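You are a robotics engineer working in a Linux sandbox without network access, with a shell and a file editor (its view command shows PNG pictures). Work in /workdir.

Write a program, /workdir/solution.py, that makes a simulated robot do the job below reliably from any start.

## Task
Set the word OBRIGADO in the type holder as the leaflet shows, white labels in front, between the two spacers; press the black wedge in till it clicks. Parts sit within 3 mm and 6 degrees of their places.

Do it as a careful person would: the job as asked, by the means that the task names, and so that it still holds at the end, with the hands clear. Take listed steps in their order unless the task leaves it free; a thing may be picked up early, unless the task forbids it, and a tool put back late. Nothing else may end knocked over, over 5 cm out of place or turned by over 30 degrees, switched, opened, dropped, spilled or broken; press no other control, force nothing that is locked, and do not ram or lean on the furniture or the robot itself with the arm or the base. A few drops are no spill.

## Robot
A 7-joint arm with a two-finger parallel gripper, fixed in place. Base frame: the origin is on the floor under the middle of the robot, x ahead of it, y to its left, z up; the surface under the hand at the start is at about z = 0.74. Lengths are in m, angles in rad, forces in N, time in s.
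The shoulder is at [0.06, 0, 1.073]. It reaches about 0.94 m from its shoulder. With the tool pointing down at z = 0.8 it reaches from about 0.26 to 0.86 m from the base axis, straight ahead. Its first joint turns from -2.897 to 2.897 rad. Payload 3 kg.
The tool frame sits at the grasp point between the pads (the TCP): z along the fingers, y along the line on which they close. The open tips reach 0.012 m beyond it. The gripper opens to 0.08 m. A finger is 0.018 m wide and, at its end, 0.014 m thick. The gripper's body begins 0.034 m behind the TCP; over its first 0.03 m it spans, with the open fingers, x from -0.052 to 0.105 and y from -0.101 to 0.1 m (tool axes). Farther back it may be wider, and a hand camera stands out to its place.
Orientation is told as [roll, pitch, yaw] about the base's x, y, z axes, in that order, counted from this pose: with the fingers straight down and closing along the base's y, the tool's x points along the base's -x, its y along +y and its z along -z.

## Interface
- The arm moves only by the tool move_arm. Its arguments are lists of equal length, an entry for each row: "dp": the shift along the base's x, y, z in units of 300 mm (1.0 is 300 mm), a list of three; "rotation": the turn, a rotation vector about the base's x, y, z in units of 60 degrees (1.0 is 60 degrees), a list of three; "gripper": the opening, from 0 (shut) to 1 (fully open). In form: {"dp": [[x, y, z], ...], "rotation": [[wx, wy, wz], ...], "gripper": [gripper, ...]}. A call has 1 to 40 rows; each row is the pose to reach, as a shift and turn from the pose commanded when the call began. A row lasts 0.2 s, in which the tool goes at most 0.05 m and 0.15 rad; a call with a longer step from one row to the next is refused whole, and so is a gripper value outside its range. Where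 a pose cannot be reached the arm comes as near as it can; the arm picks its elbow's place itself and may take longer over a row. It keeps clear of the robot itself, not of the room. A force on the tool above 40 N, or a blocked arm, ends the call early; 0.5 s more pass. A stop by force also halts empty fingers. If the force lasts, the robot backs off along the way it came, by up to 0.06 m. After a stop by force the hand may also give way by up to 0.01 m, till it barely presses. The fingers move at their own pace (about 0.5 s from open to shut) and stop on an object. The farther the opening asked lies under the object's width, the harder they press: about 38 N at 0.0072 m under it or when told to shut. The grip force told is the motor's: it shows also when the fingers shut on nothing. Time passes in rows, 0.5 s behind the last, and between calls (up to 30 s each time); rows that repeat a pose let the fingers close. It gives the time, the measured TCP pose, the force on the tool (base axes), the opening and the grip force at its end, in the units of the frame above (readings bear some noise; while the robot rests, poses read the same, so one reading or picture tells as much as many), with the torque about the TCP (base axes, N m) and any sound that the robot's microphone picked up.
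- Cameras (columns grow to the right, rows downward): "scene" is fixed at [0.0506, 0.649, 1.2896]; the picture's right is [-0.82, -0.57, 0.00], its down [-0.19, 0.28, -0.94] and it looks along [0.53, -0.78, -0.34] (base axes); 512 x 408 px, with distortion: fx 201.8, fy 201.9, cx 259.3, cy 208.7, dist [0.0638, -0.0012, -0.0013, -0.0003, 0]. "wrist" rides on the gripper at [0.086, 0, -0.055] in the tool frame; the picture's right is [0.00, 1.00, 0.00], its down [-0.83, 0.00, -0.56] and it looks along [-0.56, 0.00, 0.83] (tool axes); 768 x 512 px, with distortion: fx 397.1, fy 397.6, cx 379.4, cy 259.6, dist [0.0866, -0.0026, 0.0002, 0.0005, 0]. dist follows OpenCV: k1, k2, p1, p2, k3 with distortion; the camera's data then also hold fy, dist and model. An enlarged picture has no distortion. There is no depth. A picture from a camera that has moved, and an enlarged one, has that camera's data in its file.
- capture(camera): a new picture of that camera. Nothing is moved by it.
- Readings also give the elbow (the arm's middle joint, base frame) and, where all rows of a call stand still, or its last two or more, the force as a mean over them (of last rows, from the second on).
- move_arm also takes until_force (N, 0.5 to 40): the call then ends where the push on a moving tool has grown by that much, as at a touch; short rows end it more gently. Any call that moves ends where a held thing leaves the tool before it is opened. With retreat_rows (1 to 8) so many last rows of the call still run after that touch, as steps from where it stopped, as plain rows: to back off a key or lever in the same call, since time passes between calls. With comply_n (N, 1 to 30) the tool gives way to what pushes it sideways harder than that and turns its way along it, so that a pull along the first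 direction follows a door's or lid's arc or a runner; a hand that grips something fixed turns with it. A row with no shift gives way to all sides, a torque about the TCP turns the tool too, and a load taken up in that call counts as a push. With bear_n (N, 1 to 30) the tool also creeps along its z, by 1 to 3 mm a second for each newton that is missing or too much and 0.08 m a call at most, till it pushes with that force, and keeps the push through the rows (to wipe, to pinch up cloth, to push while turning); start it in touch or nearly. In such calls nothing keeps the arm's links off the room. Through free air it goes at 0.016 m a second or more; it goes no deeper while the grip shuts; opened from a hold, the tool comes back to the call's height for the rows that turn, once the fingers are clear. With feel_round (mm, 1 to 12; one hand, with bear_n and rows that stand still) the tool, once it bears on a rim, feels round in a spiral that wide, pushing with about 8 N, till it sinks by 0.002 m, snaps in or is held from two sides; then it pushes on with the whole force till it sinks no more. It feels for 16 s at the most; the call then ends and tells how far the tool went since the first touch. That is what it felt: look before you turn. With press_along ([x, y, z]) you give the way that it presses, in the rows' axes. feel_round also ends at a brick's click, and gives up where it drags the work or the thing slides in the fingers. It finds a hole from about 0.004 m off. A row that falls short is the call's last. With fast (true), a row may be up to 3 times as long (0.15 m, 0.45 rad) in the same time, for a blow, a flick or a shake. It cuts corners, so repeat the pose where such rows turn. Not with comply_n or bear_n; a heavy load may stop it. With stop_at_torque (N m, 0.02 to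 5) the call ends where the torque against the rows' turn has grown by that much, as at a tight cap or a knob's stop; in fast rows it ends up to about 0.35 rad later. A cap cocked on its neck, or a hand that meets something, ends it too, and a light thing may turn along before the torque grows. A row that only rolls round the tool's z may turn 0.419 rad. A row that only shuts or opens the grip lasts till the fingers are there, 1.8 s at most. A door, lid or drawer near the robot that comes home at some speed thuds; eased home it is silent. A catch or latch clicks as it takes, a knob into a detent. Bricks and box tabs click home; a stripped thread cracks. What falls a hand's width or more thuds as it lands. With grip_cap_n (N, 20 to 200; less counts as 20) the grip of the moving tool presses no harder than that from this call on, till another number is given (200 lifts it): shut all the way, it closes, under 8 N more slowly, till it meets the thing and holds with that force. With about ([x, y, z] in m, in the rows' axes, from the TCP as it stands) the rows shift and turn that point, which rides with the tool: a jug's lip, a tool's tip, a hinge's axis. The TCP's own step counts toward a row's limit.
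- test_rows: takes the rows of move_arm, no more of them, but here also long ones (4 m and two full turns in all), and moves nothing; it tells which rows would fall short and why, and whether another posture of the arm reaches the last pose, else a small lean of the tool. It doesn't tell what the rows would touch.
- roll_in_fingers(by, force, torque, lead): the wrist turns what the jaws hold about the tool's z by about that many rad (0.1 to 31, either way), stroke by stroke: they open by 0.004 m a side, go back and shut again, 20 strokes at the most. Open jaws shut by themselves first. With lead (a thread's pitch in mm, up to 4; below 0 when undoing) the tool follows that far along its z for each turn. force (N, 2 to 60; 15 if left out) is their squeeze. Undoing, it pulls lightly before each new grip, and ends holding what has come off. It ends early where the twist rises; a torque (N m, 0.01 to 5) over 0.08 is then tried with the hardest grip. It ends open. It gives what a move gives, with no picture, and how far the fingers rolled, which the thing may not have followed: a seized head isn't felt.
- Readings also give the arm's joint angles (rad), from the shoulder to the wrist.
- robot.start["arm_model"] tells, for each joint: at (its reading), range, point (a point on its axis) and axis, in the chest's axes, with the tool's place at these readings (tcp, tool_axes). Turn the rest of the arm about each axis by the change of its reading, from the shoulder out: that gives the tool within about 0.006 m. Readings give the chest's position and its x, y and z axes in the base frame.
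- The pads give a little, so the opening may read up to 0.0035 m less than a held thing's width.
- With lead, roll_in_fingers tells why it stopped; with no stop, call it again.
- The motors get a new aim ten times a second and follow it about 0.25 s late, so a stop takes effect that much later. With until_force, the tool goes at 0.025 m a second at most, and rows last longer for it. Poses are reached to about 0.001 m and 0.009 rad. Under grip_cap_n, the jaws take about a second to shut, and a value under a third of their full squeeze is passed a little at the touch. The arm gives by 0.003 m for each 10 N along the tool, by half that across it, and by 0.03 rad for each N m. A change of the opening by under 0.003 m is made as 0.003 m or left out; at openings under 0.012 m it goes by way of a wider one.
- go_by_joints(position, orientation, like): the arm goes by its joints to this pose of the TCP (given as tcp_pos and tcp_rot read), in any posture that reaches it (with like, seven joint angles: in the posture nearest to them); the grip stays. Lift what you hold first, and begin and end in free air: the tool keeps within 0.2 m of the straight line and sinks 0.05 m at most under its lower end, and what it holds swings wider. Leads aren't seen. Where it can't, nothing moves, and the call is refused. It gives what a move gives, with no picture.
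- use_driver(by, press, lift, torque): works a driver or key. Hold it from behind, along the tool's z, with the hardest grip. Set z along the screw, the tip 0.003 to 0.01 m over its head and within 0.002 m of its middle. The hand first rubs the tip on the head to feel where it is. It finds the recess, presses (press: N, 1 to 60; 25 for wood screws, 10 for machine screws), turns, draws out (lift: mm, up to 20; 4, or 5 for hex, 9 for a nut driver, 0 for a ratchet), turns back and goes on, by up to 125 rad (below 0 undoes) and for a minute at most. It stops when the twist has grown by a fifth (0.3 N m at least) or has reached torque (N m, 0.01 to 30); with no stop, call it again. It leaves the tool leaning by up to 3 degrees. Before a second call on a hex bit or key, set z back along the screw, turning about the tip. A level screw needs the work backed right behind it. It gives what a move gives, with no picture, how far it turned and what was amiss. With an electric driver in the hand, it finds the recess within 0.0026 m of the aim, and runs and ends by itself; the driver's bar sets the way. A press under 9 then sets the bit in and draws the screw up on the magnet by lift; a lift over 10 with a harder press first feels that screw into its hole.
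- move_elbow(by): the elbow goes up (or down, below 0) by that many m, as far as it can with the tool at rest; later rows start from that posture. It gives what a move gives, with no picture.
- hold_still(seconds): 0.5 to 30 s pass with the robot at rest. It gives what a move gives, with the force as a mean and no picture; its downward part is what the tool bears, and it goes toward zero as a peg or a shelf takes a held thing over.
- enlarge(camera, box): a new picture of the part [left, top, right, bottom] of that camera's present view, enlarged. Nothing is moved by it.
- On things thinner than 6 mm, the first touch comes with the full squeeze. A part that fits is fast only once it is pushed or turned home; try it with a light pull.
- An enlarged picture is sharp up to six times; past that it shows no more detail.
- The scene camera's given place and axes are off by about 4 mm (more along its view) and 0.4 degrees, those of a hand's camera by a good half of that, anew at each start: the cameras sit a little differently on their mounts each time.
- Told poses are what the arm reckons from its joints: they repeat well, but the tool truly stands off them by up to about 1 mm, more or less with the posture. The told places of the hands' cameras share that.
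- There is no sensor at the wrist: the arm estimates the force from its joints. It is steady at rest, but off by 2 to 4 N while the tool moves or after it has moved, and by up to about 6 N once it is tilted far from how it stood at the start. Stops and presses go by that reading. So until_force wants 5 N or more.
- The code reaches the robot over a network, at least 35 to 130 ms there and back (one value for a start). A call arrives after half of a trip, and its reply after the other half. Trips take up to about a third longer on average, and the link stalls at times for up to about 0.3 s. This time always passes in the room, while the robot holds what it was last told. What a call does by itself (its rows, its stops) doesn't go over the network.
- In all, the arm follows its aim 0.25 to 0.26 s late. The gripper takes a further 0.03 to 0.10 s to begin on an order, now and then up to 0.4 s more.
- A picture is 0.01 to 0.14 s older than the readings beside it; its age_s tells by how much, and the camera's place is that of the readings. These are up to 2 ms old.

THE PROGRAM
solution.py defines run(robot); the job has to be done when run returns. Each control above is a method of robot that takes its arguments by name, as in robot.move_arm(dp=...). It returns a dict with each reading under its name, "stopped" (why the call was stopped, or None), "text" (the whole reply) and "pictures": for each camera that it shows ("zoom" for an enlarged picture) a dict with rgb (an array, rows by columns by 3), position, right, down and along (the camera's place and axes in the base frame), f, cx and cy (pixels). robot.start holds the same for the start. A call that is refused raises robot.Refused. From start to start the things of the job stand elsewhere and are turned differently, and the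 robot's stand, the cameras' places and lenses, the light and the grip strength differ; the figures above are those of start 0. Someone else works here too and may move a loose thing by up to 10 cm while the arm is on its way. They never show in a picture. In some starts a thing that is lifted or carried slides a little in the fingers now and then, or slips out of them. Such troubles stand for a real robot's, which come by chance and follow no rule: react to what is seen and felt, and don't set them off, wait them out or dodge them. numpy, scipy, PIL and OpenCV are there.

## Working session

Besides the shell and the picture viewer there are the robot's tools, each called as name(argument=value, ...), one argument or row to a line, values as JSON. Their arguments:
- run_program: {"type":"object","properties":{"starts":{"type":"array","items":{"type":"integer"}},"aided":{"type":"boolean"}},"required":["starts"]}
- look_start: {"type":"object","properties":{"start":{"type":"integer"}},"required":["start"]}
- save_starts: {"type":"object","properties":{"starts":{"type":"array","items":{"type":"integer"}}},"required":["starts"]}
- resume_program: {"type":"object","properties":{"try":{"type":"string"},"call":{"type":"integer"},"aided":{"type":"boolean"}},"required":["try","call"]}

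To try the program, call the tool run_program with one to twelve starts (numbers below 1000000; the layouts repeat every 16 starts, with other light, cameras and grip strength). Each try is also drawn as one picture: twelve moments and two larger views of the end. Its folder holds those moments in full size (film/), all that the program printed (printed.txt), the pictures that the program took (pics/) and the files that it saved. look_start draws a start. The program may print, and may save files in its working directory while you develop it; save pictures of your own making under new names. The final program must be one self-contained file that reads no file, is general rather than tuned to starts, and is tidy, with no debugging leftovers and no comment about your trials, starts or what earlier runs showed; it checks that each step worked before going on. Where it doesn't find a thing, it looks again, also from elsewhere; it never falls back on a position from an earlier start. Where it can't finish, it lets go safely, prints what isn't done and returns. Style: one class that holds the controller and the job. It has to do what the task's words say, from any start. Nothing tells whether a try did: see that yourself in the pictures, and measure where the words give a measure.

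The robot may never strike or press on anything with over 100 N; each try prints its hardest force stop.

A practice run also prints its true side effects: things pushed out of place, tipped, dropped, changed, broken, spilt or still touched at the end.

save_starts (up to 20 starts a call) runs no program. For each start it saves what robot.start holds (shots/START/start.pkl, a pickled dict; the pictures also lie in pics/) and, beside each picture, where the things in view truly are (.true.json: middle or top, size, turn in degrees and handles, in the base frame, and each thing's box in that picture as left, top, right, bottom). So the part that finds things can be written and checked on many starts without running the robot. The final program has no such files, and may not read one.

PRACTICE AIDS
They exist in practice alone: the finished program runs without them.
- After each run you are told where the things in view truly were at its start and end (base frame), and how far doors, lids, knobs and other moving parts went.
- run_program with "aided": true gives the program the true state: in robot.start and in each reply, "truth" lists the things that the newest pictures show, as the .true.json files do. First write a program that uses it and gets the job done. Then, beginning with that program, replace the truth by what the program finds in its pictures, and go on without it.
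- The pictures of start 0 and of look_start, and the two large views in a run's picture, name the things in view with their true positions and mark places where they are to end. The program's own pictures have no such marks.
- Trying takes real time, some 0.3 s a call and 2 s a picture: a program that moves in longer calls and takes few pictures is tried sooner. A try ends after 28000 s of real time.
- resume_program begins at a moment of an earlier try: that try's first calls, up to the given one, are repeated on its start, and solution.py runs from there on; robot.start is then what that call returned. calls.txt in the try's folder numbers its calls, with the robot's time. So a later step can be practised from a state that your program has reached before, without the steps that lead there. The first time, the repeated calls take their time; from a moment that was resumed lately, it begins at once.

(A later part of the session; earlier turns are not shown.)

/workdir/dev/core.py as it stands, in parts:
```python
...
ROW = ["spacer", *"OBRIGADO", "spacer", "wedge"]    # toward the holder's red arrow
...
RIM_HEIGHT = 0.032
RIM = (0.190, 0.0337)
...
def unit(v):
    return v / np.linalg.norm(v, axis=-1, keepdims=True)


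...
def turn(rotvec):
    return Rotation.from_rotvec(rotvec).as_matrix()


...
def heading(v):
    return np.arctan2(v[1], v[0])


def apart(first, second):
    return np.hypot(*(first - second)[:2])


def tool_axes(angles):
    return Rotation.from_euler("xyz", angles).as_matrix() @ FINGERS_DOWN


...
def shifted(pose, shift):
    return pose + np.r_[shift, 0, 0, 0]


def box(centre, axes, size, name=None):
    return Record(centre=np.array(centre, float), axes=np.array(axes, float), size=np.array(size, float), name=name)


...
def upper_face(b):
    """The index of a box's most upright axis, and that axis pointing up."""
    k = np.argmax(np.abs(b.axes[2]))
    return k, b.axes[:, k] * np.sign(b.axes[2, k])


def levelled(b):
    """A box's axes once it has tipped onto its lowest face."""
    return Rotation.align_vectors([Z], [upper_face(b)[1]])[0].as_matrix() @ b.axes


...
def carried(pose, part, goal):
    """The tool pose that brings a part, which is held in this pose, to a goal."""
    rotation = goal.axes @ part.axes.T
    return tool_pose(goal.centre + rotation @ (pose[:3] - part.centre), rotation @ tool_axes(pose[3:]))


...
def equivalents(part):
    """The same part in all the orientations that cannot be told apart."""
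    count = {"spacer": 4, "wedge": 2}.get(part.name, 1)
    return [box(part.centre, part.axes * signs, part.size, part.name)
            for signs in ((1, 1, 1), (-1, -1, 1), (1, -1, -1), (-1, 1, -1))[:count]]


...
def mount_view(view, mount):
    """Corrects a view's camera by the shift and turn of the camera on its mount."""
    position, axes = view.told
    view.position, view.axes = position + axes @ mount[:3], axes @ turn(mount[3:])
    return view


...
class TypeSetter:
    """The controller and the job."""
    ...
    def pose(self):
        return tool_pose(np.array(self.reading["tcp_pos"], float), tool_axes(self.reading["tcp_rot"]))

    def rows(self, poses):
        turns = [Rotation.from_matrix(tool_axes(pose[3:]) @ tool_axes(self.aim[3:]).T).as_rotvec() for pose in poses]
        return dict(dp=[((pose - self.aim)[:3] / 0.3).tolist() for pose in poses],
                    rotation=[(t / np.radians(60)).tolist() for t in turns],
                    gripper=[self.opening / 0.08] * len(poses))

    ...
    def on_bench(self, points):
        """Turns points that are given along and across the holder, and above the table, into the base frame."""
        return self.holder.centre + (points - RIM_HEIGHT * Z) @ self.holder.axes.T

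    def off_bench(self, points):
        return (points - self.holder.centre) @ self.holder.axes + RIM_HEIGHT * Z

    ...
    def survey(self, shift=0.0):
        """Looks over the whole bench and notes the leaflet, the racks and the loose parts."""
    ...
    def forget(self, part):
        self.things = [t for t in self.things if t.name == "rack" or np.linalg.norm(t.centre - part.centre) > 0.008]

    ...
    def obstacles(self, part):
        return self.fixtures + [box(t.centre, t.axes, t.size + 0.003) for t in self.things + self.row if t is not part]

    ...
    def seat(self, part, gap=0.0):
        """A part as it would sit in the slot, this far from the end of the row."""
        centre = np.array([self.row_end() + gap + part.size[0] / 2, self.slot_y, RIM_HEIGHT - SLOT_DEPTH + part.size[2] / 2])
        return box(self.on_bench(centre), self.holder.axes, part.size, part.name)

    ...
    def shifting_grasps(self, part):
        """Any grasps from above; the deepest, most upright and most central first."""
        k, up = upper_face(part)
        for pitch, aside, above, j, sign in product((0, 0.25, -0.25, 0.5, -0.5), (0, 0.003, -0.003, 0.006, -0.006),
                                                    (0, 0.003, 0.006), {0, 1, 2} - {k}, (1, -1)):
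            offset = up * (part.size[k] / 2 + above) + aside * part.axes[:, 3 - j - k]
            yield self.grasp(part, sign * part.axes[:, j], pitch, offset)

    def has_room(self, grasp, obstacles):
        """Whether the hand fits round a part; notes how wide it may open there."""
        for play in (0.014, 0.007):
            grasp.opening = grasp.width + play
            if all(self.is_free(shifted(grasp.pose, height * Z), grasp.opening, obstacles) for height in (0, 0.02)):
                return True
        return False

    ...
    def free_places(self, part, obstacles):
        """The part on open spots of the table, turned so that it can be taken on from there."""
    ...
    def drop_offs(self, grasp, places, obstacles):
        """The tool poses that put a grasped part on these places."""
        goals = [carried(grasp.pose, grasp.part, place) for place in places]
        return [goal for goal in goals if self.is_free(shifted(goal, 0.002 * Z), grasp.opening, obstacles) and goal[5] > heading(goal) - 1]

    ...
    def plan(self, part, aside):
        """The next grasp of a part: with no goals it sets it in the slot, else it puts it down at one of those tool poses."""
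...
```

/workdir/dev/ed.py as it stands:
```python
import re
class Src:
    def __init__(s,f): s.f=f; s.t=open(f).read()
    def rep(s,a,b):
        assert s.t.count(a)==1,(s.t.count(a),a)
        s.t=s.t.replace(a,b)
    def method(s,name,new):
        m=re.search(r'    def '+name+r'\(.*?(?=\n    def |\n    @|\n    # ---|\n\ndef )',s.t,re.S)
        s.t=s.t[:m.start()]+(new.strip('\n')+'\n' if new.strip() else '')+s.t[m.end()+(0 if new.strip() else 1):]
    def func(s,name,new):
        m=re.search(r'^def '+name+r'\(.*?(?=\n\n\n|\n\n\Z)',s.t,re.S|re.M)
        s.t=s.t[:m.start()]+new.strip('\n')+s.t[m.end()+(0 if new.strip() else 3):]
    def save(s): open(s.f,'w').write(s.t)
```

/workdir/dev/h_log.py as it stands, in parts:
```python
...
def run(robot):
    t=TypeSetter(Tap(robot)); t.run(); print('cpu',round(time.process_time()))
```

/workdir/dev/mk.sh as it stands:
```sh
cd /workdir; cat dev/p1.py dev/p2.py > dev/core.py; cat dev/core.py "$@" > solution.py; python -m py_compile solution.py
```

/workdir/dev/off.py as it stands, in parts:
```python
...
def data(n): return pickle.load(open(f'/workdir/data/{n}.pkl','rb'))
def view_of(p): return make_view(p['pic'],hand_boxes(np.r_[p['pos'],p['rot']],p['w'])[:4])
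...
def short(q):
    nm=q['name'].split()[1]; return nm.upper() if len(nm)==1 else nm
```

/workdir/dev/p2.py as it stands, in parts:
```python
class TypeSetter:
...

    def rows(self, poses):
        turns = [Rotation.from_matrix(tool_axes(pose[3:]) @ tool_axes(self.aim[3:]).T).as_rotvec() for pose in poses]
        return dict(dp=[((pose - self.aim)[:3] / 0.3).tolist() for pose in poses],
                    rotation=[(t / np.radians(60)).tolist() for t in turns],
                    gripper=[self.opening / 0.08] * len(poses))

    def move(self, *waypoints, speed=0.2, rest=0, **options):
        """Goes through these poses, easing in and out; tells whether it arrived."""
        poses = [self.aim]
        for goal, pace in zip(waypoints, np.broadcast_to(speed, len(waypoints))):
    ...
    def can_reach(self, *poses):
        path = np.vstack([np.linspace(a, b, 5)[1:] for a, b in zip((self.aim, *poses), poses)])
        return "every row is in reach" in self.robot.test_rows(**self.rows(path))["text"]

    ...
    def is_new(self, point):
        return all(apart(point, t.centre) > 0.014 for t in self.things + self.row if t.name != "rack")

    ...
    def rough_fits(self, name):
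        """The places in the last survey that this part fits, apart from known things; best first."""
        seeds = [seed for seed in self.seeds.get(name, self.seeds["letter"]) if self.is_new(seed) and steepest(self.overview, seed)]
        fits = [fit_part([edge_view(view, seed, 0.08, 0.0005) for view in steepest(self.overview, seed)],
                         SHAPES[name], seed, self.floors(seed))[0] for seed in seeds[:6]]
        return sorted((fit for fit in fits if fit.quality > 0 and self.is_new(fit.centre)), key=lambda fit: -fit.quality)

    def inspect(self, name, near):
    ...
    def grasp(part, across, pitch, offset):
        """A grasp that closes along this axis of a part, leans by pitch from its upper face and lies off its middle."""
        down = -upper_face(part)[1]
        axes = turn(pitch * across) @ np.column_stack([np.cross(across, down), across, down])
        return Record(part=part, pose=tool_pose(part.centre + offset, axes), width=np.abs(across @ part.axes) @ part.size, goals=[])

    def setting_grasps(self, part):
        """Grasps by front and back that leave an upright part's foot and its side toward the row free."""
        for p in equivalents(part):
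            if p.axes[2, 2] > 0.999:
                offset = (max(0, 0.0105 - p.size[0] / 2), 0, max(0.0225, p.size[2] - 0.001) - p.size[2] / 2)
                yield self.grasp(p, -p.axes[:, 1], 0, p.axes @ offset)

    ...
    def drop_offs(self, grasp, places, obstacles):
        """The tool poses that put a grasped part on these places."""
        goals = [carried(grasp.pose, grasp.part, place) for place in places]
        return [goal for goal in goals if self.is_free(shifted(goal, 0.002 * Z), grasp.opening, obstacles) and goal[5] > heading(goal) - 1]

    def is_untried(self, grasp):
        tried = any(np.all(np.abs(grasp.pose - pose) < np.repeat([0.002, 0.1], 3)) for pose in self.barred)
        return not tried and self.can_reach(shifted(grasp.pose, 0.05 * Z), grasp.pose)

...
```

```bash
cd /workdir && cat > dev/sim.py <<'E'
exec(open('/workdir/dev/off.py').read())
import os,copy
class Fake:
    start=dict(grip_width=0.08,tcp_pos=[0.45,0,1.0],tcp_rot=[0,0,0])
def setter(n):
    f=f'/workdir/data/state{n}.pkl'
    t=TypeSetter(Fake()); t.can_reach=lambda *a:True
    if not os.path.exists(f):
        d=data(n); t.mount=d['mount']; t.table=d['centre'][2]-RIM_HEIGHT
        t.holder=box(d['centre'],turn(d['yaw']*Z),[*RIM,0])
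        t.fixtures=[box(t.on_bench(np.array(c)),t.holder.axes,s) for c,s in (((0,0,-0.05),(3,3,0.102)),((0,0,0),(*RIM,2*RIM_HEIGHT+0.002)),((0,0,0),(0.212,0.054,0.018)),((0,0.065,0),(0.028,0.1,0.066)))]
        it=iter([mount_view(view_of(p),t.mount) for p in d['pics'] if str(p['tag']).startswith('survey') or p['tag'][0]=='survey'])
        t.rise=t.travel=lambda *a,**k:None; t.look=lambda:next(it)
        t.survey()
        pickle.dump({k:getattr(t,k) for k in ('mount','table','holder','fixtures','things')},open(f,'wb'))
    vars(t).update(pickle.load(open(f,'rb')))
    return t
def step(t,part,log):
    g=t.plan(part,False); t.forget(part)
    if g.goals:
        goal=g.goals[0]; R=tool_axes(goal[3:])@tool_axes(g.pose[3:]).T
        q=box(goal[:3]+R@(part.centre-g.pose[:3]),R@part.axes,part.size,part.name); q.axes=levelled(q); q.centre[2]=t.table+q.size[upper_face(q)[0]]/2
        t.things.insert(0,q); log.append(f"{part.name[0]}~{np.degrees(g.pose[4]):.0f}/{np.degrees(g.pose[3]):.0f}"); return q
    t.row.append(t.seat(part)); log.append(part.name[0])
def play(t):
    log=[]
    try:
        for name in ROW:
            part=next(p for p in t.things if p.name==name); part.axes=levelled(part)
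            for k in range(6):
                part=step(t,part,log)
                if part is None: break
    except GiveUp as e: log.append(f'GIVEUP {e} {t.off_bench(part.centre)} {(t.holder.axes.T@part.axes).round(1).tolist()}')
    return log
E
cat > /tmp/a.py <<'E'
exec(open('/workdir/dev/sim.py').read())
print([p['tag'] for p in data(3)['pics']][:20])
for n in range(16): print(n,' '.join(play(setter(n))))
E
python /tmp/a.py
```

```text
['holder', 'holder', 'holder', 'holder', 'holder', 'holder', 'holder', 'survey', 'survey', 'survey', 'survey', 'survey', 'survey', {'name': 'type spacer', 'centre': [0.433, 0.189, 0.749], 'size': [0.014, 0.02, 0.019], 'yaw': -73.0, 'tilt': 0, 'foot_top_z': [0.74, 0.759]}, {'name': 'type spacer', 'centre': [0.433, 0.189, 0.749], 'size': [0.014, 0.02, 0.019], 'yaw': -73.0, 'tilt': 0, 'foot_top_z': [0.74, 0.759]}, {'name': 'type spacer', 'centre': [0.549, 0.184, 0.749], 'size': [0.014, 0.02, 0.019], 'yaw': 168.0, 'tilt': 0, 'foot_top_z': [0.74, 0.759]}, {'name': 'type spacer', 'centre': [0.549, 0.184, 0.749], 'size': [0.014, 0.02, 0.019], 'yaw': 168.0, 'tilt': 0, 'foot_top_z': [0.74, 0.759]}, {'name': 'type wedge', 'centre': [0.678, -0.006, 0.748], 'size': [0.016, 0.02, 0.032], 'yaw': 82.0, 'tilt': 90, 'foot_top_z': [0.74, 0.756]}, {'name': 'type wedge', 'centre': [0.678, -0.006, 0.748], 'size': [0.016, 0.02, 0.032], 'yaw': 82.0, 'tilt': 90, 'foot_top_z': [0.74, 0.756]}, {'name': 'letter d type', 'centre': [0.724, 0.132, 0.76], 'size': [0.016, 0.02, 0.023], 'yaw': -91.0, 'tilt': 0, 'foot_top_z': [0.748, 0.771]}]Traceback (most recent call last):
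  File "/tmp/a.py", line 3, in <module>
    for n in range(16): print(n,' '.join(play(setter(n))))
                                              ~~~~~~^^^
  File "<string>", line 12, in setter
KeyError: 0
```

```bash
cd /workdir && sed -i "s/if str(p\['tag'\]).startswith('survey') or p\['tag'\]\[0\]=='survey'/if p['tag']=='survey'/" dev/sim.py && sed -i '2d' /tmp/a.py && python /tmp/a.py
```

```text
0 s O B R I~0/0 I G A D O~0/0 O s w~0/0 w~50/0 w
1 s O B R I G A D O s w~0/0 w~50/-0 w
2 s O~0/0 O B R I G A D O s~0/0 s~50/0 s~50/0 s~50/0 s~50/0 s~50/0 GIVEUP the wedge lies where the hand cannot take it [-0.0914 -0.0183  0.0103] [[-0.0, 0.1, 1.0], [0.0, -1.0, 0.1], [1.0, 0.0, 0.0]]
3 s O B R I G A D O~0/0 O s w~0/0 w~50/-0 w
4 s~0/0 s~50/0 s~50/0 s~50/0 s~50/0 s~50/0 O B R I G A D O s~50/0 s~50/0 s~50/0 s~50/0 s w~0/0 w~50/0 w
5 s O B R I G A D O~0/0 O s w~0/0 w~50/0 w
6 s O B R I G A D~0/0 D O~0/0 O s w~0/0 w~50/-0 w
7 s O~0/0 O B R I G A D~0/0 D O~0/0 O s w~0/0 w~50/-0 w
8 s O~0/0 O B R I~0/0 I G A D~0/0 D O s w~0/0 w~50/-0 w
9 s O B R I G A D~0/0 D O s w~0/0 w~50/-0 w
10 s O~0/0 O B~0/0 B R I~0/0 I G A~0/0 A D O~0/0 O s w~0/0 w~50/0 w
11 s O B R I G A~0/0 A D O s w~0/0 w~50/0 w
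12 s O B R I~0/0 I G A D O s w~0/0 w~50/0 w
13 s O~0/0 O B R I~0/0 I G A D O s w~0/0 w~50/-0 w
14 s O~0/0 O B~0/0 B R I G A D~0/0 D O s w~0/0 w~50/-0 w
15 s O B R I~0/0 I G A~0/0 A D O s w~0/0 w~50/0 w
```

```bash
cd /workdir && cat > /tmp/a.py <<'E'
exec(open('/workdir/dev/sim.py').read())
t=setter(3)
w=[p for p in t.things if p.name=='wedge'][0]
print(w.centre,w.axes, t.off_bench(w.centre))
for n in ROW[:10]:
    p=next(p for p in t.things if p.name==n); t.forget(p); t.row.append(t.seat(p))
z=np.array([np.cos(np.radians(-98)),np.sin(np.radians(-98)),0]); x=-Z
w.centre=np.array([0.678,-0.0037,0.7488]); w.axes=np.column_stack([x,np.cross(z,x),z])
ob=t.obstacles(w); pl=list(t.free_places(w,ob)); print(len(pl))
n=0
for g in t.shifting_grasps(w):
    if t.has_room(g,ob):
        go=t.drop_offs(g,pl,ob); print(g.pose,g.opening,len(go)); n+=1
        if n>6: break
E
python /tmp/a.py; grep -n "survey" runs/017_start3/printed.txt; tail -5 runs/017_start3/calls.txt
```

```text
[0.6043 0.476  0.748 ] [[ 0.0329 -0.985  -0.1692]
 [ 0.3121 -0.1507  0.938 ]
 [-0.9495 -0.0836  0.3025]] [-0.4242  0.0088  0.0079]
15
[ 0.678  -0.0037  0.7568  0.      0.     -1.7104] 0.034 15
[ 0.678  -0.0037  0.7568  0.      0.      1.4312] 0.034 0
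[ 0.678  -0.0037  0.7598  0.      0.     -1.7104] 0.034 15
[ 0.678  -0.0037  0.7598  0.      0.      1.4312] 0.034 0
[ 0.678  -0.0037  0.7628  0.      0.     -1.7104] 0.034 15
[ 0.678  -0.0037  0.7628  0.      0.      1.4312] 0.034 0
[ 0.6776 -0.0067  0.7568  0.      0.     -1.7104] 0.034 15
3:#32 survey G:0.95 O:0.94 P:0.94 A:0.93 O:0.93 D:0.92 B:0.91 L:0.91 E:0.91 U:0.91 R:0.91 I:0.89 rack:0.33[0.697 0.183] rack:0.08[ 0.731 -0.127] spacer:0.28[0.546 0.187] spacer:0.26[0.434 0.191] wedge:0.15[ 0.678 -0.004] (4.9s)
353 462.3 s test_rows
354 462.4 s test_rows
355 462.6 s test_rows
356 462.7 s test_rows
357 464.9 s move_arm
```

```bash
cd /workdir && grep -n test_rows runs/017_start3/calls.txt | sed -n '11,14p'; cat > /tmp/h.py <<'E'
def run(robot):
    t=TypeSetter(robot); print(t.aim)
    for yaw in (-1.71,-1.6,-1.4,-1.0):
        p=np.array([0.678,-0.0037,0.7568,0,0,yaw]); poses=(shifted(p,0.05*Z),p)
        path=np.vstack([np.linspace(a,b,5)[1:] for a,b in zip((t.aim,*poses),poses)])
        r=t.rows(path); print(np.round(r['rotation'],2)[:,2])
        print(yaw,robot.test_rows(**r)['text'][:600])
        r['rotation']=[[0,0,(q[5]-t.aim[5])/np.radians(60)] for q in path]
        print(yaw,robot.test_rows(**r)['text'][:600])
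E
sh dev/mk.sh /tmp/h.py
```

```text
266:266 417.3 s test_rows
291:291 455.8 s test_rows
292:292 455.9 s test_rows
293:293 456.0 s test_rows
```

resume_program(
  try="017_start3",
  call=36,
  aided=true,
)

```text
start 3: the program ran to its end; ended at 55 s after 8 calls; force stops 0; side effects: none; picture: runs/018_start3/film.png
truly, at the start (base frame, m): type spacer middle [0.433, 0.189, 0.749], turned -73.0 degrees; letter o type middle [0.756, -0.118, 0.76], turned -67.0 degrees; letter b type middle [0.725, 0.181, 0.76], turned -91.0 degrees; letter r type middle [0.705, -0.14, 0.76], turned -67.0 degrees; letter i type middle [0.668, 0.133, 0.76], turned -91.0 degrees; letter g type middle [0.669, 0.182, 0.76], turned -91.0 degrees; letter a type middle [0.726, 0.229, 0.76], turned -91.0 degrees; letter d type middle [0.724, 0.132, 0.76], turned -91.0 degrees; letter o type middle [0.776, -0.163, 0.76], turned -67.0 degrees; type spacer middle [0.549, 0.184, 0.749], turned 168.0 degrees; type wedge middle [0.678, -0.006, 0.748], turned 82.0 degrees; letter e type middle [0.67, 0.231, 0.76], turned -91.0 degrees; light type rack middle [0.697, 0.181, 0.745], turned -91.0 degrees; letter p type middle [0.686, -0.095, 0.76], turned -67.0 degrees; letter l type middle [0.737, -0.073, 0.76], turned -67.0 degrees
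truly, at the end (base frame, m): type spacer middle [0.433, 0.189, 0.749], turned -73.0 degrees; letter o type middle [0.756, -0.118, 0.76], turned -67.0 degrees; letter b type middle [0.725, 0.181, 0.76], turned -91.0 degrees; letter r type middle [0.705, -0.14, 0.76], turned -67.0 degrees; letter i type middle [0.668, 0.133, 0.76], turned -91.0 degrees; letter g type middle [0.669, 0.182, 0.76], turned -91.0 degrees; letter a type middle [0.726, 0.229, 0.76], turned -91.0 degrees; letter d type middle [0.724, 0.132, 0.76], turned -91.0 degrees; letter o type middle [0.776, -0.163, 0.76], turned -67.0 degrees; type spacer middle [0.549, 0.184, 0.749], turned 168.0 degrees; type wedge middle [0.678, -0.006, 0.748], turned 82.0 degrees; letter e type middle [0.67, 0.231, 0.76], turned -91.0 degrees; light type rack middle [0.697, 0.181, 0.745], turned -91.0 degrees; letter p type middle [0.686, -0.095, 0.76], turned -67.0 degrees; letter l type middle [0.737, -0.073, 0.76], turned -67.0 degrees; spacer sleeve middle [0.709, 0.425, 0.76], turned -90.0 degrees
[ 0.5462  0.1603  0.867  -0.002   0.003   1.567 ]
[-0.78 -1.56 -2.35  2.87  2.87  2.87  2.87  2.87]
-1.71 would fall short: row 4, 5, 6, 7, 8 (row 4: joint 7 at its end (1 is at the shoulder); short by 0.002 m and 0.209 rad; another posture of the arm reaches the last pose)
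-1.71 every row is in reach
[-0.76 -1.51 -2.27  2.98  2.98  2.98  2.98  2.98]
-1.6 would fall short: row 4, 5, 6, 7, 8 (row 4: joint 7 at its end (1 is at the shoulder); short by 0.003 m and 0.332 rad; another posture of the arm reaches the last pose)
-1.6 every row is in reach
[-0.71 -1.42 -2.12 -2.83 -2.83 -2.83 -2.83 -2.83]
-1.4 every row is in reach
-1.4 every row is in reach
[-0.61 -1.23 -1.84 -2.45 -2.45 -2.45 -2.45 -2.45]
-1.0 every row is in reach
-1.0 every row is in reach
```

```bash
cd /workdir && python - <<'E'
exec(open('dev/ed.py').read())
s=Src('dev/p2.py')
s.method('rows','''
    def rows(self, poses):
        """Poses as rows of move_arm; a turn goes the way round that its yaw says."""
        turns = [Rotation.from_matrix(tool_axes(pose[3:]) @ tool_axes(self.aim[3:]).T).as_rotvec() for pose in poses]
        turns = [t - 2 * np.pi * unit(t) if t[2] * (pose - self.aim)[5] < -1 else t for t, pose in zip(turns, poses)]
        return dict(dp=[((pose - self.aim)[:3] / 0.3).tolist() for pose in poses],
                    rotation=[(t / np.radians(60)).tolist() for t in turns],
                    gripper=[self.opening / 0.08] * len(poses))
''')
s.rep(''' and goal[5] > heading(goal) - 1]''',']')
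s.rep('''        return not tried and self.can_reach(shifted(grasp.pose, 0.05 * Z), grasp.pose)''','''        return not tried and self.can_reach(shifted(grasp.pose, 0.05 * Z), grasp.pose, *grasp.goals[:1])''')
s.t=s.t.replace('is_untried','is_feasible')
s.rep('''            if self.has_room(grasp, obstacles) and self.is_feasible(grasp):
                grasp.goals = self.drop_offs(grasp, places, obstacles)
                if grasp.goals:
                    return grasp
''','''            if self.has_room(grasp, obstacles):
                grasp.goals = self.drop_offs(grasp, places, obstacles)
                if grasp.goals and self.is_feasible(grasp):
                    return grasp
''')
s.rep('''        for p in equivalents(part):
            if p.axes[2, 2] < 0.5:
''','''        for p in equivalents(part):
            if all(other.axes[2, 2] < 0.5 for other in equivalents(part)):
''')
s.rep('''        return sorted((fit for fit in fits if fit.quality > 0 and self.is_new(fit.centre)), key=lambda fit: -fit.quality)''',
'''        return sorted((fit for fit in fits if fit.quality > 0 and self.is_new(fit.centre)),
                      key=lambda fit: max(0, abs(self.off_bench(fit.centre)[0]) - 0.28) - fit.quality)''')
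s.save()
s=Src('dev/h_log.py')
s.rep("t.run(); print(","t.run(); pickle.dump({k:v for k,v in vars(t).items() if k in ('mount','table','holder','fixtures','things','row','aim','barred','slot_y')},open('state.pkl','wb')); print(")
s.save()
E
sh dev/mk.sh dev/h_log.py; rm data/state*.pkl;  cat > /tmp/a.py <<'E'
exec(open('/workdir/dev/sim.py').read())
for n in range(16):
    t=setter(n); T=data(n)['things']
    bad=[(p.name,t.off_bench(p.centre).round(3)) for p in t.things if p.name!='rack' and not any(short(q)==p.name and apart(p.centre,np.array(q['centre']))<0.008 for q in T)]
    print(n,' '.join(play(t)),bad)
E
python /tmp/a.py
```

```text
0 s O B R I~0/0 I G A D O~0/0 O s w~0/0 w~50/0 w []
1 s O B R I G A D O s w~0/0 w~50/-0 w []
2 s O~0/0 O B R I G A D O s~0/0 s~50/0 s GIVEUP the wedge lies where the hand cannot take it [-0.0914 -0.0183  0.0103] [[-0.0, 0.1, 1.0], [0.0, -1.0, 0.1], [1.0, 0.0, 0.0]] [('wedge', array([-0.091, -0.018,  0.01 ]))]
3 s O B R I G A D O~0/0 O s w~0/0 w~50/0 w []
4 s~0/0 s~50/0 s O B R I G A D O s w~0/0 w~50/0 w []
5 s O B R I G A D O~0/0 O s w~0/0 w~50/0 w []
6 s O B R I G A D~0/0 D O~0/0 O s w~0/0 w~50/-0 w []
7 s O~0/0 O B R I G A D~0/0 D O~0/0 O s w~0/0 w~50/-0 w []
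8 s O~0/0 O B R I~0/0 I G A D~0/0 D O s w~0/0 w~50/-0 w []
9 s O B R I G A D~0/0 D O s w~0/0 w~50/-0 w []
10 s O~0/0 O B~0/0 B R I~0/0 I G A~0/0 A D O~0/0 O s w~0/0 w~50/0 w []
11 s O B R I G A~0/0 A D O s w~0/0 w~50/0 w []
12 s O B R I~0/0 I G A D O s w~0/0 w~50/0 w []
13 s O~0/0 O B R I~0/0 I G A D O s w~0/0 w~50/-0 w []
14 s O~0/0 O B~0/0 B R I G A D~0/0 D O s w~0/0 w~50/-0 w []
15 s O B R I~0/0 I G A~0/0 A D O s w~0/0 w~50/0 w []
```

run_program(
  starts=[3],
  aided=true,
)

```text
start 3: the program ran to its end; ended at 594 s after 384 calls; force stops 0; side effects: none; picture: runs/019_start3/film.png
truly, at the start (base frame, m): type spacer middle [0.433, 0.189, 0.749], turned -73.0 degrees; letter o type middle [0.756, -0.118, 0.76], turned -67.0 degrees; letter b type middle [0.725, 0.181, 0.76], turned -91.0 degrees; letter r type middle [0.705, -0.14, 0.76], turned -67.0 degrees; letter i type middle [0.668, 0.133, 0.76], turned -91.0 degrees; letter g type middle [0.669, 0.182, 0.76], turned -91.0 degrees; letter a type middle [0.726, 0.229, 0.76], turned -91.0 degrees; letter d type middle [0.724, 0.132, 0.76], turned -91.0 degrees; letter o type middle [0.776, -0.163, 0.76], turned -67.0 degrees; type spacer middle [0.549, 0.184, 0.749], turned 168.0 degrees; type wedge middle [0.678, -0.006, 0.748], turned 82.0 degrees; letter e type middle [0.67, 0.231, 0.76], turned -91.0 degrees; light type rack middle [0.697, 0.181, 0.745], turned -91.0 degrees; letter p type middle [0.686, -0.095, 0.76], turned -67.0 degrees; letter l type middle [0.737, -0.073, 0.76], turned -67.0 degrees
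truly, at the end (base frame, m): type spacer middle [0.593, -0.012, 0.774], turned -90.0 degrees; letter o type middle [0.593, 0.004, 0.776], turned -90.0 degrees; letter b type middle [0.593, 0.098, 0.776], turned -90.0 degrees; letter r type middle [0.593, 0.083, 0.776], turned -90.0 degrees; letter i type middle [0.593, 0.07, 0.776], turned -90.0 degrees; letter g type middle [0.593, 0.056, 0.776], turned -90.0 degrees; letter a type middle [0.593, 0.038, 0.776], turned -90.0 degrees; letter d type middle [0.593, 0.021, 0.776], turned -90.0 degrees; letter o type middle [0.593, 0.114, 0.776], turned -90.0 degrees; type spacer middle [0.593, 0.13, 0.774], turned 90.0 degrees; type wedge middle [0.593, -0.029, 0.78], turned -90.0 degrees; letter p type middle [0.686, -0.095, 0.76], turned -67.0 degrees; light type rack middle [0.697, 0.181, 0.745], turned -91.0 degrees; letter e type middle [0.67, 0.231, 0.76], turned -91.0 degrees; letter l type middle [0.737, -0.073, 0.76], turned -67.0 degrees; dark type rack middle [0.731, -0.129, 0.745], turned -67.0 degrees
[0.1 0.4] min A:0.14[-0.1  0.1] (0.2s)
#252 inspect O [ 0.7568 -0.1156  0.7606] yaw -67 up [ 0. -0.  1.] q 0.30 | letter o type d [0.8 2.4 0.6] yaw -67.0 tilt 0 (0.4s)
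#253 plan [ 0.757 -0.117  0.772  0.     0.     1.966] open 0.034 goal None (0.0s)
#255 still_there True q 0.26 [ 0.2 -0.4  0. ] (0.0s)
#258 pick w 0.0196 (0.0s)
#266 enter_slot slot_y 0.0 dz [3.5 0.3 0.3] (0.0s)
#271 seat_part dx -0.08 (0.0s)
#273 check_row O:0.19[-0.2  0.1] min A:0.13[-0.1  0.7] (0.2s)
#277 inspect spacer [0.4331 0.1912 0.7507] yaw -72 up [ 0. -0. -1.] q 0.24 | type spacer d [0.1 2.2 1.7] yaw -73.0 tilt 0 (0.3s)
#278 plan [0.434 0.188 0.764 0.    0.    1.88 ] open 0.034 goal None (0.0s)
#280 still_there True q 0.36 [ 0.3 -0.5  0. ] (0.0s)
#283 pick w 0.0191 (0.0s)
#291 enter_slot slot_y 0.0 dz [3.4 0.1 0.7] (0.0s)
#296 seat_part dx -1.18 (0.0s)
#298 check_row s:0.16[-0.2  0.2] O:0.19[-0.1  0.4] B:0.15[-0.4  0.9] R:0.18[-0.5  0.2] I:0.17[-0.2  0.3] G:0.21[-0.3  0.8] A:0.19[-0.3  0.5] D:0.24[-0.4  0.8] O:0.18[-0.4  0.1] s:0.23[-0.1  0.4] (0.2s)
#302 inspect wedge [ 0.6781 -0.0038  0.7486] yaw -98 up [ 1. -0. -0.] q 0.21 | type wedge d [0.1 2.2 0.6] yaw 82.0 tilt 90 (0.4s)
#303 plan [ 0.678 -0.004  0.757  0.     0.     1.431] open 0.034 goal [ 0.453  0.052  0.756  0.     0.    -1.458] (0.1s)
#305 still_there True q 0.25 [-0.1  0.4  0. ] (0.0s)
#308 pick w 0.0194 (0.0s)
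#319 inspect wedge [0.4546 0.0542 0.7491] yaw 97 up [ 1. -0.  0.] q 0.25 | type wedge d [0.6 2.2 1.1] yaw -83.0 tilt 90 (0.4s)
#320 plan [0.453 0.067 0.758 0.    0.873 1.689] open 0.034 goal [ 0.453  0.067  0.771  0.    -0.611  1.689] (0.0s)
#322 still_there True q 0.23 [-0.1  0.3  0. ] (0.0s)
#325 pick w 0.0196 (0.0s)
#334 inspect wedge [0.4517 0.0747 0.7568] yaw -84 up [0. 0. 1.] q 0.26 | type wedge d [-0.3  1.7  0.8] yaw -83.0 tilt 0 (0.3s)
#335 plan [0.452 0.072 0.772 0.    0.    1.684] open 0.034 goal None (0.0s)
#337 still_there True q 0.21 [-0.   0.5  0. ] (0.0s)
#340 pick w 0.0194 (0.0s)
#361 enter_slot slot_y 0.0 dz [1.4 0.  1.4] (0.0s)
#368 push 14 clicked False z 0.7973 F [-0.9, -0.2, 15.3] (0.0s)
   ! #380  [] snap [0.5938, -0.0263, 0.8086] [0.0, 0.002, 1.574] [-3.7, -0.6, 14.8]
#380 push 38 clicked True z 0.8086 F [-3.7, -0.6, 14.8] (0.0s)
#383 check_row s:0.09[-0.1  0.1] O:0.18[-0.   0.1] B:0.14[-0.3  0.7] R:0.15[-0.4  0.1] I:0.17[-0.   0.1] G:0.21[-0.2  0.5] A:0.17[-0.1  0.3] D:0.24[-0.3  0.5] O:0.18[-0.3 -0.2] s:0.22[-0.   0.1] w:0.14[-0.4 -0.2] (0.3s)
The word is set and the wedge is in.
cpu 16
```

View /workdir/runs/019_start3/film.png

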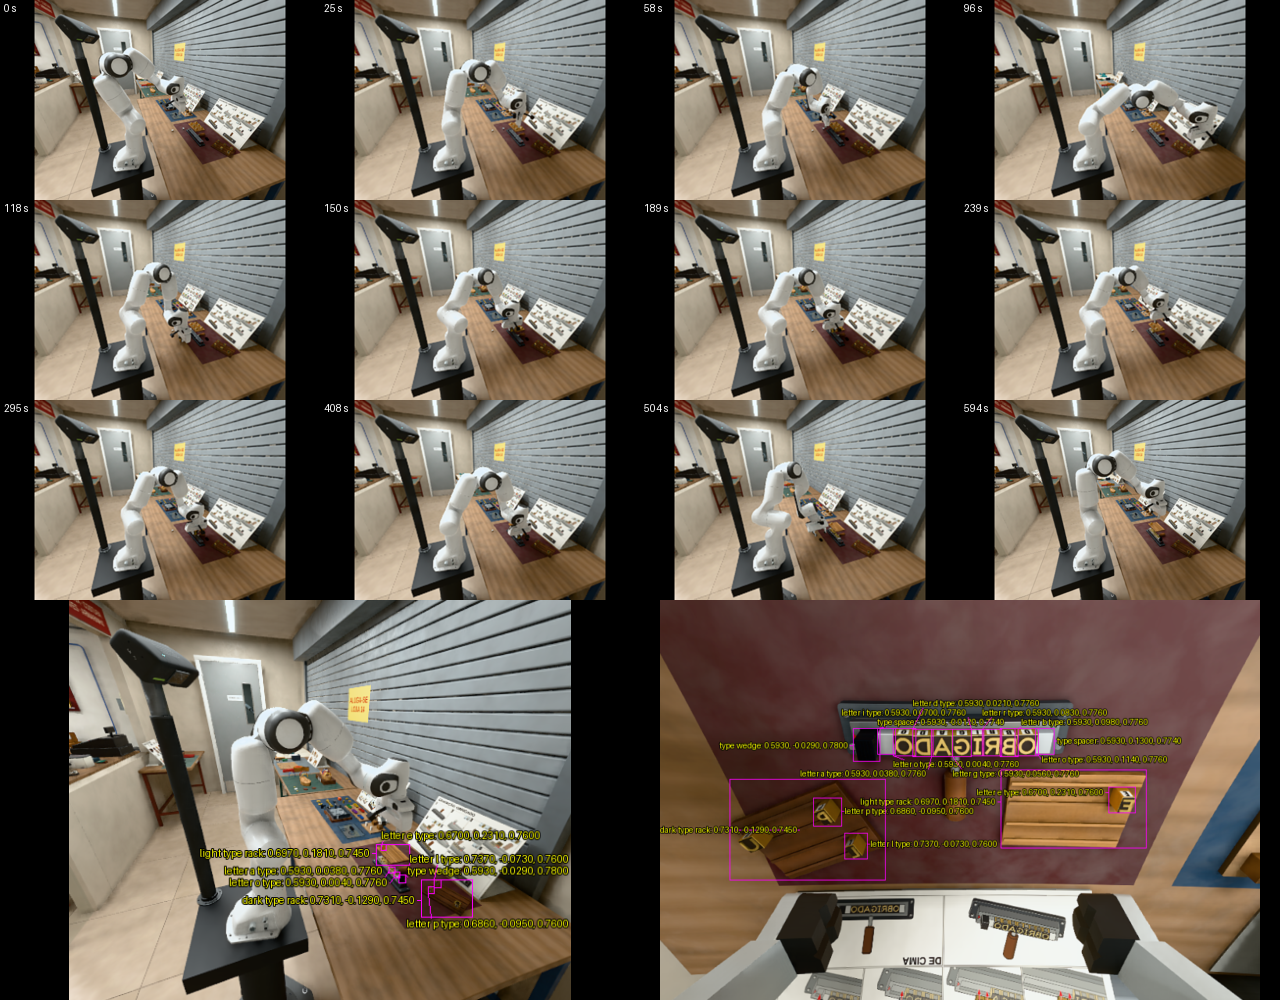

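```bash
cd /workdir; cp dev/core.py dev/core_ok1.py; ls runs/019_start3 runs/019_start3/film
```

```text
runs/019_start3:
calls.txt
film
film.png
pics
printed.txt
solution.py
state.pkl

runs/019_start3/film:
00_0s.png
01_25s.png
02_58s.png
03_96s.png
04_118s.png
05_150s.png
06_189s.png
07_239s.png
08_295s.png
09_408s.png
10_504s.png
11_594s.png
```

```bash
cd /workdir && cat > dev/h_log.py <<'E'


import pickle, time, traceback, os, builtins
np.set_printoptions(suppress=True, precision=4, linewidth=200)
LOG=open('log.txt','w')
def log(*a): builtins.print(*a,file=LOG,flush=True)
def print(*a): log('>>',*a); builtins.print(*a)
class Tap:
    def __init__(s, robot): s.r=robot; s.start=robot.start; s.Refused=robot.Refused; s.t=0; s.n=0; s.truth={}; s.verbose=False
    def __getattr__(s, n):
        f=getattr(s.r,n)
        def g(**k):
            r=f(**k); s.n+=1; s.t=r.get('time',s.t)
            if r.get('truth'): s.truth=r['truth']
            if n=='move_arm':
                why=r['stopped'] or ''
                if (why and 'as much as was asked' not in why) or 'out of reach' in r['text'] or r.get('heard'):
                    log(f'   ! #{s.n}',why[:60],[l[40:150] for l in r['text'].split('\n') if 'out of reach' in l],r.get('heard'),r['tcp_pos'],r['tcp_rot'],r['ft_force'],r['grip_width'])
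                elif s.verbose: log(f'     #{s.n}','touch' if why else '',r['tcp_pos'],r['tcp_rot'],r['ft_force'],r['grip_width'])
            if n=='test_rows' and 'every row' not in r['text']: log(f'   ? #{s.n}',r['text'][:150])
            return r
        return g
def desc(p): return 'None' if p is None else f"{p.name} {p.centre.round(4)} yaw {np.degrees(heading(p.axes[:,0] if abs(p.axes[2,0])<.7 else p.axes[:,2])):.0f} up {p.axes[2].round(2)} q {getattr(p,'quality',getattr(p,'match',0)):.2f}"
def spy(name, show):
    f=getattr(TypeSetter,name)
    def g(self,*a,**k):
        t=time.process_time(); r=f(self,*a,**k); t=time.process_time()-t
        log(f'#{self.robot.n} {name} {show(self,r,*a)}'+(f' ({t:.1f}s)' if t>1.5 else ''))
        return r
    setattr(TypeSetter,name,g)
def loud(name,when=lambda s:True):
    f=getattr(TypeSetter,name)
    def g(self,*a,**k):
        self.robot.verbose=when(self)
        try: return f(self,*a,**k)
        finally: self.robot.verbose=False
    setattr(TypeSetter,name,g)
def true_err(s,p,near):
    if not s.robot.truth: return ''
    c=near if p is None else p.centre
    q=min(s.robot.truth,key=lambda q:np.linalg.norm(q['centre']-c))
    return f" | {q['name']} d {(1000*(c-q['centre'])).round(1)} yaw {q['yaw']} tilt {q['tilt']}"
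spy('measure_holder',lambda s,r,*a:f'{r} {s.mount} '+(f'{s.holder.centre} {np.degrees(heading(s.holder.axes[:,0])):.2f}' if r else ''))
spy('note_leaflet',lambda s,r:f'{r:.4f}')
spy('survey',lambda s,r,*a:' '.join(f"{t.name}:{getattr(t,'quality',getattr(t,'match',0)):.2f}"+(str(t.centre[:2].round(3)) if not hasattr(t,'match') else '') for t in s.things))
spy('inspect',lambda s,r,n,p:f'({n}) '*(r is None)+desc(r)+true_err(s,r,p))
spy('plan',lambda s,r,*a:f'{r.pose.round(3)} open {r.opening:.3f} goal {r.goals[0].round(3) if r.goals else None}')
spy('pick',lambda s,r,g:f"w {s.reading['grip_width']} of {g.width:.4f}")
spy('put_down',lambda s,r,g:desc(s.things[0]))
spy('enter_slot',lambda s,r:f"slot_y {1000*s.slot_y:.1f} dz {(1000*(s.pose()-carried(s.held.pose,s.held.part,s.seat(s.held.part)))[:3]@s.holder.axes).round(1)}")
loud('enter_slot',lambda s:s.held.part.name=='wedge'); loud('press_wedge')
spy('seat_part',lambda s,r:f"dx {1000*(s.off_bench(s.pose()[:3])-s.off_bench(s.row[-1].centre))[0]-max(0,10.5-500*s.row[-1].size[0]):.2f}")
_refine=refine; LAST=[]
def refine(*a,**k):
    r=_refine(*a,**k); LAST[:]=[r]; return r
_sits=sits_right; ROWLOG=[]
def sits_right(v,p):
    r=_sits(v,p); f=LAST[-1][0]; ROWLOG.append((f.quality,f"{p.name[0]}:{f.quality:.2f}{((f.centre-p.centre)@p.axes*1000)[:2].round(1)}"))
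    if not r: log('   doubt',ROWLOG[-1][1])
    return r
def row_fits(s,r):
    o=' '.join(t for q,t in ROWLOG) if len(s.row)>10 else f'{ROWLOG[-1][1]} min {min(ROWLOG)[1]}'
    ROWLOG.clear(); return o
spy('check_row',row_fits)
spy('still_there',lambda s,r,p:f'{r} q {LAST[-1][0].quality:.2f} {((LAST[-1][0].centre-p.centre)*1000).round(1)}')
def run(robot):
    t=TypeSetter(Tap(robot))
    try: t.run()
    finally: pickle.dump({k:v for k,v in vars(t).items() if k in ('mount','table','holder','fixtures','things','row','aim','barred','slot_y')},open('state.pkl','wb'))
    log('cpu',round(time.process_time()))
E
sh dev/mk.sh dev/h_log.py
```

```text
(no output)
```

run_program(
  starts=[0,2,7,13],
  aided=true,
)

```text
start 0: the program ran to its end; ended at 727 s after 486 calls; force stops 0; side effects: none; picture: runs/020_start0/film.png
truly, at the start (base frame, m): type spacer middle [0.536, 0.317, 0.749], turned -74.0 degrees; letter o type middle [0.763, -0.021, 0.76], turned -76.0 degrees; letter b type middle [0.745, 0.342, 0.76], turned -92.0 degrees; letter r type middle [0.709, -0.035, 0.76], turned -76.0 degrees; letter i type middle [0.687, 0.296, 0.76], turned -92.0 degrees; letter g type middle [0.689, 0.345, 0.76], turned -92.0 degrees; letter a type middle [0.747, 0.391, 0.76], turned -92.0 degrees; letter d type middle [0.743, 0.293, 0.76], turned -92.0 degrees; letter o type middle [0.774, -0.069, 0.76], turned -76.0 degrees; type spacer middle [0.625, 0.341, 0.749], turned 91.0 degrees; type wedge middle [0.729, 0.15, 0.748], turned 51.0 degrees; letter p type middle [0.697, 0.013, 0.76], turned -76.0 degrees
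truly, at the end (base frame, m): type spacer middle [0.593, 0.088, 0.774], turned -90.0 degrees; letter o type middle [0.593, 0.214, 0.776], turned -90.0 degrees; letter b type middle [0.593, 0.198, 0.776], turned -90.0 degrees; letter r type middle [0.593, 0.183, 0.776], turned -90.0 degrees; letter i type middle [0.593, 0.17, 0.776], turned -90.0 degrees; letter g type middle [0.593, 0.156, 0.776], turned -90.0 degrees; letter a type middle [0.593, 0.138, 0.776], turned -90.0 degrees; letter d type middle [0.593, 0.121, 0.776], turned -90.0 degrees; letter o type middle [0.593, 0.104, 0.776], turned -90.0 degrees; type spacer middle [0.593, 0.23, 0.774], turned 90.0 degrees; type wedge middle [0.593, 0.071, 0.78], turned -90.0 degrees; letter p type middle [0.697, 0.013, 0.76], turned -76.0 degrees; letter l type middle [0.751, 0.026, 0.76], turned -76.0 degrees; light type rack middle [0.718, 0.343, 0.745], turned -93.0 degrees; dark type rack middle [0.736, -0.028, 0.745], turned -76.0 degrees; letter e type middle [0.692, 0.394, 0.76], turned -93.0 degrees
Part 9: it slipped out of the fingers.
Part 9: a part is not where it was left.
The word is set and the wedge is in.

start 2: the program ran to its end; ended at 1017 s after 623 calls; force stops 0; side effects: none; picture: runs/020_start2/film.png
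truly, at the start (base frame, m): type spacer middle [0.551, 0.156, 0.749], turned -75.0 degrees; letter o type middle [0.815, -0.052, 0.76], turned -79.0 degrees; letter b type middle [0.789, 0.284, 0.76], turned -73.0 degrees; letter r type middle [0.76, -0.063, 0.76], turned -79.0 degrees; letter i type middle [0.75, 0.22, 0.76], turned -73.0 degrees; letter g type middle [0.736, 0.267, 0.76], turned -73.0 degrees; letter a type middle [0.775, 0.331, 0.76], turned -73.0 degrees; letter d type middle [0.804, 0.237, 0.76], turned -73.0 degrees; letter o type middle [0.825, -0.1, 0.76], turned -79.0 degrees; type spacer middle [0.533, 0.243, 0.749], turned 68.0 degrees; type wedge middle [0.582, 0.101, 0.748], turned 59.0 degrees; letter e type middle [0.721, 0.314, 0.76], turned -73.0 degrees; light type rack middle [0.762, 0.275, 0.745], turned -73.0 degrees; clear lock plate middle [0.643, 0.515, 0.748], turned -90.0 degrees
truly, at the end (base frame, m): type spacer middle [0.643, 0.18, 0.774], turned -90.0 degrees; letter o type middle [0.643, 0.164, 0.776], turned -90.0 degrees; letter b type middle [0.643, 0.148, 0.776], turned -90.0 degrees; letter r type middle [0.643, 0.133, 0.776], turned -90.0 degrees; letter i type middle [0.643, 0.12, 0.776], turned -90.0 degrees; letter g type middle [0.643, 0.106, 0.776], turned -90.0 degrees; letter a type middle [0.643, 0.088, 0.776], turned -90.0 degrees; letter d type middle [0.643, 0.07, 0.776], turned -90.0 degrees; letter o type middle [0.643, 0.053, 0.776], turned -90.0 degrees; type spacer middle [0.643, 0.038, 0.774], turned 90.0 degrees; type wedge middle [0.643, 0.021, 0.78], turned -90.0 degrees; letter p type middle [0.751, -0.015, 0.76], turned -79.0 degrees; letter l type middle [0.806, -0.004, 0.76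], turned -79.0 degrees; letter e type middle [0.721, 0.314, 0.76], turned -73.0 degrees; light type rack middle [0.762, 0.275, 0.745], turned -73.0 degrees; dark type rack middle [0.787, -0.057, 0.745], turned -79.0 degrees
Part 2: the hand met something on its way down.
Part 2: it slipped out of the fingers.
Part 9: it slipped out of the fingers.
Part 9: a part is not where it was left.
Part 9: a part is not where it was left.
Part 11: a part is not where it was left.
Part 11: a part is not where it was left.
Part 11: a part is not where it was left.
Part 11: a part is not where it was left.
The word is set and the wedge is in.

start 7: the program crashed; ended at 43 s after 32 calls; force stops 0; side effects: none; picture: runs/020_start7/film.png
truly, at the start (base frame, m): type spacer middle [0.518, 0.263, 0.749], turned -107.0 degrees; letter o type middle [0.822, 0.014, 0.76], turned -84.0 degrees; letter b type middle [0.801, 0.288, 0.76], turned -79.0 degrees; letter r type middle [0.766, 0.008, 0.76], turned -84.0 degrees; letter i type middle [0.755, 0.23, 0.76], turned -79.0 degrees; letter g type middle [0.746, 0.278, 0.76], turned -79.0 degrees; letter a type middle [0.792, 0.337, 0.76], turned -79.0 degrees; letter d type middle [0.81, 0.24, 0.76], turned -79.0 degrees; letter o type middle [0.827, -0.035, 0.76], turned -84.0 degrees; type spacer middle [0.574, 0.279, 0.749], turned 45.0 degrees; type wedge middle [0.56, 0.059, 0.748], turned 58.0 degrees; letter u type middle [0.771, -0.04, 0.76], turned -84.0 degrees
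truly, at the end (base frame, m): type spacer middle [0.518, 0.263, 0.749], turned -107.0 degrees; letter o type middle [0.822, 0.014, 0.76], turned -84.0 degrees; letter b type middle [0.801, 0.288, 0.76], turned -79.0 degrees; letter r type middle [0.766, 0.008, 0.76], turned -84.0 degrees; letter i type middle [0.755, 0.23, 0.76], turned -79.0 degrees; letter g type middle [0.746, 0.278, 0.76], turned -79.0 degrees; letter a type middle [0.792, 0.337, 0.76], turned -79.0 degrees; letter d type middle [0.81, 0.24, 0.76], turned -79.0 degrees; letter o type middle [0.827, -0.035, 0.76], turned -84.0 degrees; type spacer middle [0.574, 0.279, 0.749], turned 45.0 degrees; type wedge middle [0.56, 0.059, 0.748], turned 58.0 degrees; letter e type middle [0.737, 0.326, 0.76], turned -79.0 degrees; light type rack middle [0.774, 0.283, 0.745], turned -79.0 degrees; spindle knob middle [0.819, 0.473, 0.782], turned -90.0 degrees; spacer sleeve middle [0.759, 0.475, 0.76], turned -90.0 degrees; letter p type middle [0.761, 0.057, 0.76], turned -84.0 degrees
Traceback (most recent call last):
  File "solution.py", line 1177, in run
    try: t.run()
         ~~~~~^^
  File "solution.py", line 1099, in run
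    self.fill_row()
    ~~~~~~~~~~~~~^^
  File "solution.py", line 1089, in fill_row
    self.survey()
    ~~~~~~~~~~~^^
  File "solution.py", line 1136, in g
    t=time.process_time(); r=f(self,*a,**k); t=time.process_time()-t
                             ~^^^^^^^^^^^^^
  File "solution.py", line 723, in survey
    self.note_racks()
    ~~~~~~~~~~~~~~~^^
  File "solution.py", line 749, in note_racks
    fits += refine(views, RACK_SHAPE, centres, axes, (0.002, 0.002, 0, 0, 0, 0.04), (0, 0, 0, 0, 1, 1, 1))[:1]
            ~~~~~~^^^^^^^^^^^^^^^^^^^^^^^^^^^^^^^^^^^^^^^^^^^^^^^^^^^^^^^^^^^^^^^^^^^^^^^^^^^^^^^^^^^^^^^^
  File "solution.py", line 1164, in refine
    r=_refine(*a,**k); LAST[:]=[r]; return r
  File "solution.py", line 441, in refine
    best = tries[np.argsort(-scores.reshape(len(centres), -1))[:, :6]].mean(1)
                             ^^^^^^^^^^^^^^
AttributeError: 'float' object has no attribute 'reshape'

start 13: the program ran to its end; ended at 696 s after 463 calls; force stops 0; side effects: none; picture: runs/020_start13/film.png
truly, at the start (base frame, m): type spacer middle [0.492, -0.601, 0.749], turned -170.0 degrees; letter o type middle [0.148, -0.693, 0.76], turned -162.0 degrees; letter b type middle [0.384, -0.687, 0.76], turned -179.0 degrees; letter r type middle [0.131, -0.64, 0.76], turned -162.0 degrees; letter i type middle [0.333, -0.632, 0.76], turned -179.0 degrees; letter g type middle [0.382, -0.631, 0.76], turned -179.0 degrees; letter a type middle [0.433, -0.686, 0.76], turned -179.0 degrees; letter d type middle [0.335, -0.688, 0.76], turned -179.0 degrees; letter o type middle [0.101, -0.708, 0.76], turned -162.0 degrees; type spacer middle [0.408, -0.509, 0.749], turned 164.0 degrees; type wedge middle [0.264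, -0.446, 0.748], turned -154.0 degrees
truly, at the end (base frame, m): type spacer middle [0.188, -0.543, 0.774], turned 180.0 degrees; letter o type middle [0.314, -0.543, 0.776], turned -180.0 degrees; letter b type middle [0.298, -0.543, 0.776], turned 180.0 degrees; letter r type middle [0.283, -0.543, 0.776], turned 180.0 degrees; letter i type middle [0.27, -0.543, 0.776], turned 180.0 degrees; letter g type middle [0.256, -0.543, 0.776], turned 180.0 degrees; letter a type middle [0.238, -0.543, 0.776], turned 180.0 degrees; letter d type middle [0.221, -0.543, 0.776], turned 180.0 degrees; letter o type middle [0.204, -0.543, 0.776], turned 180.0 degrees; type spacer middle [0.33, -0.543, 0.774], turned -180.0 degrees; type wedge middle [0.172, -0.543, 0.78], turned -180.0 degrees; letter p type middle [0.177, -0.624, 0.76], turned -162.0 degrees; letter l type middle [0.195, -0.678, 0.76], turned -162.0 degrees; dark type rack middle [0.139, -0.666, 0.745], turned -162.0 degrees; light type rack middle [0.383, -0.659, 0.745], turned -179.0 degrees; letter e type middle [0.431, -0.63, 0.76], turned -179.0 degrees
Part 11: it would not go into the slot.
The word is set and the wedge is in.
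```

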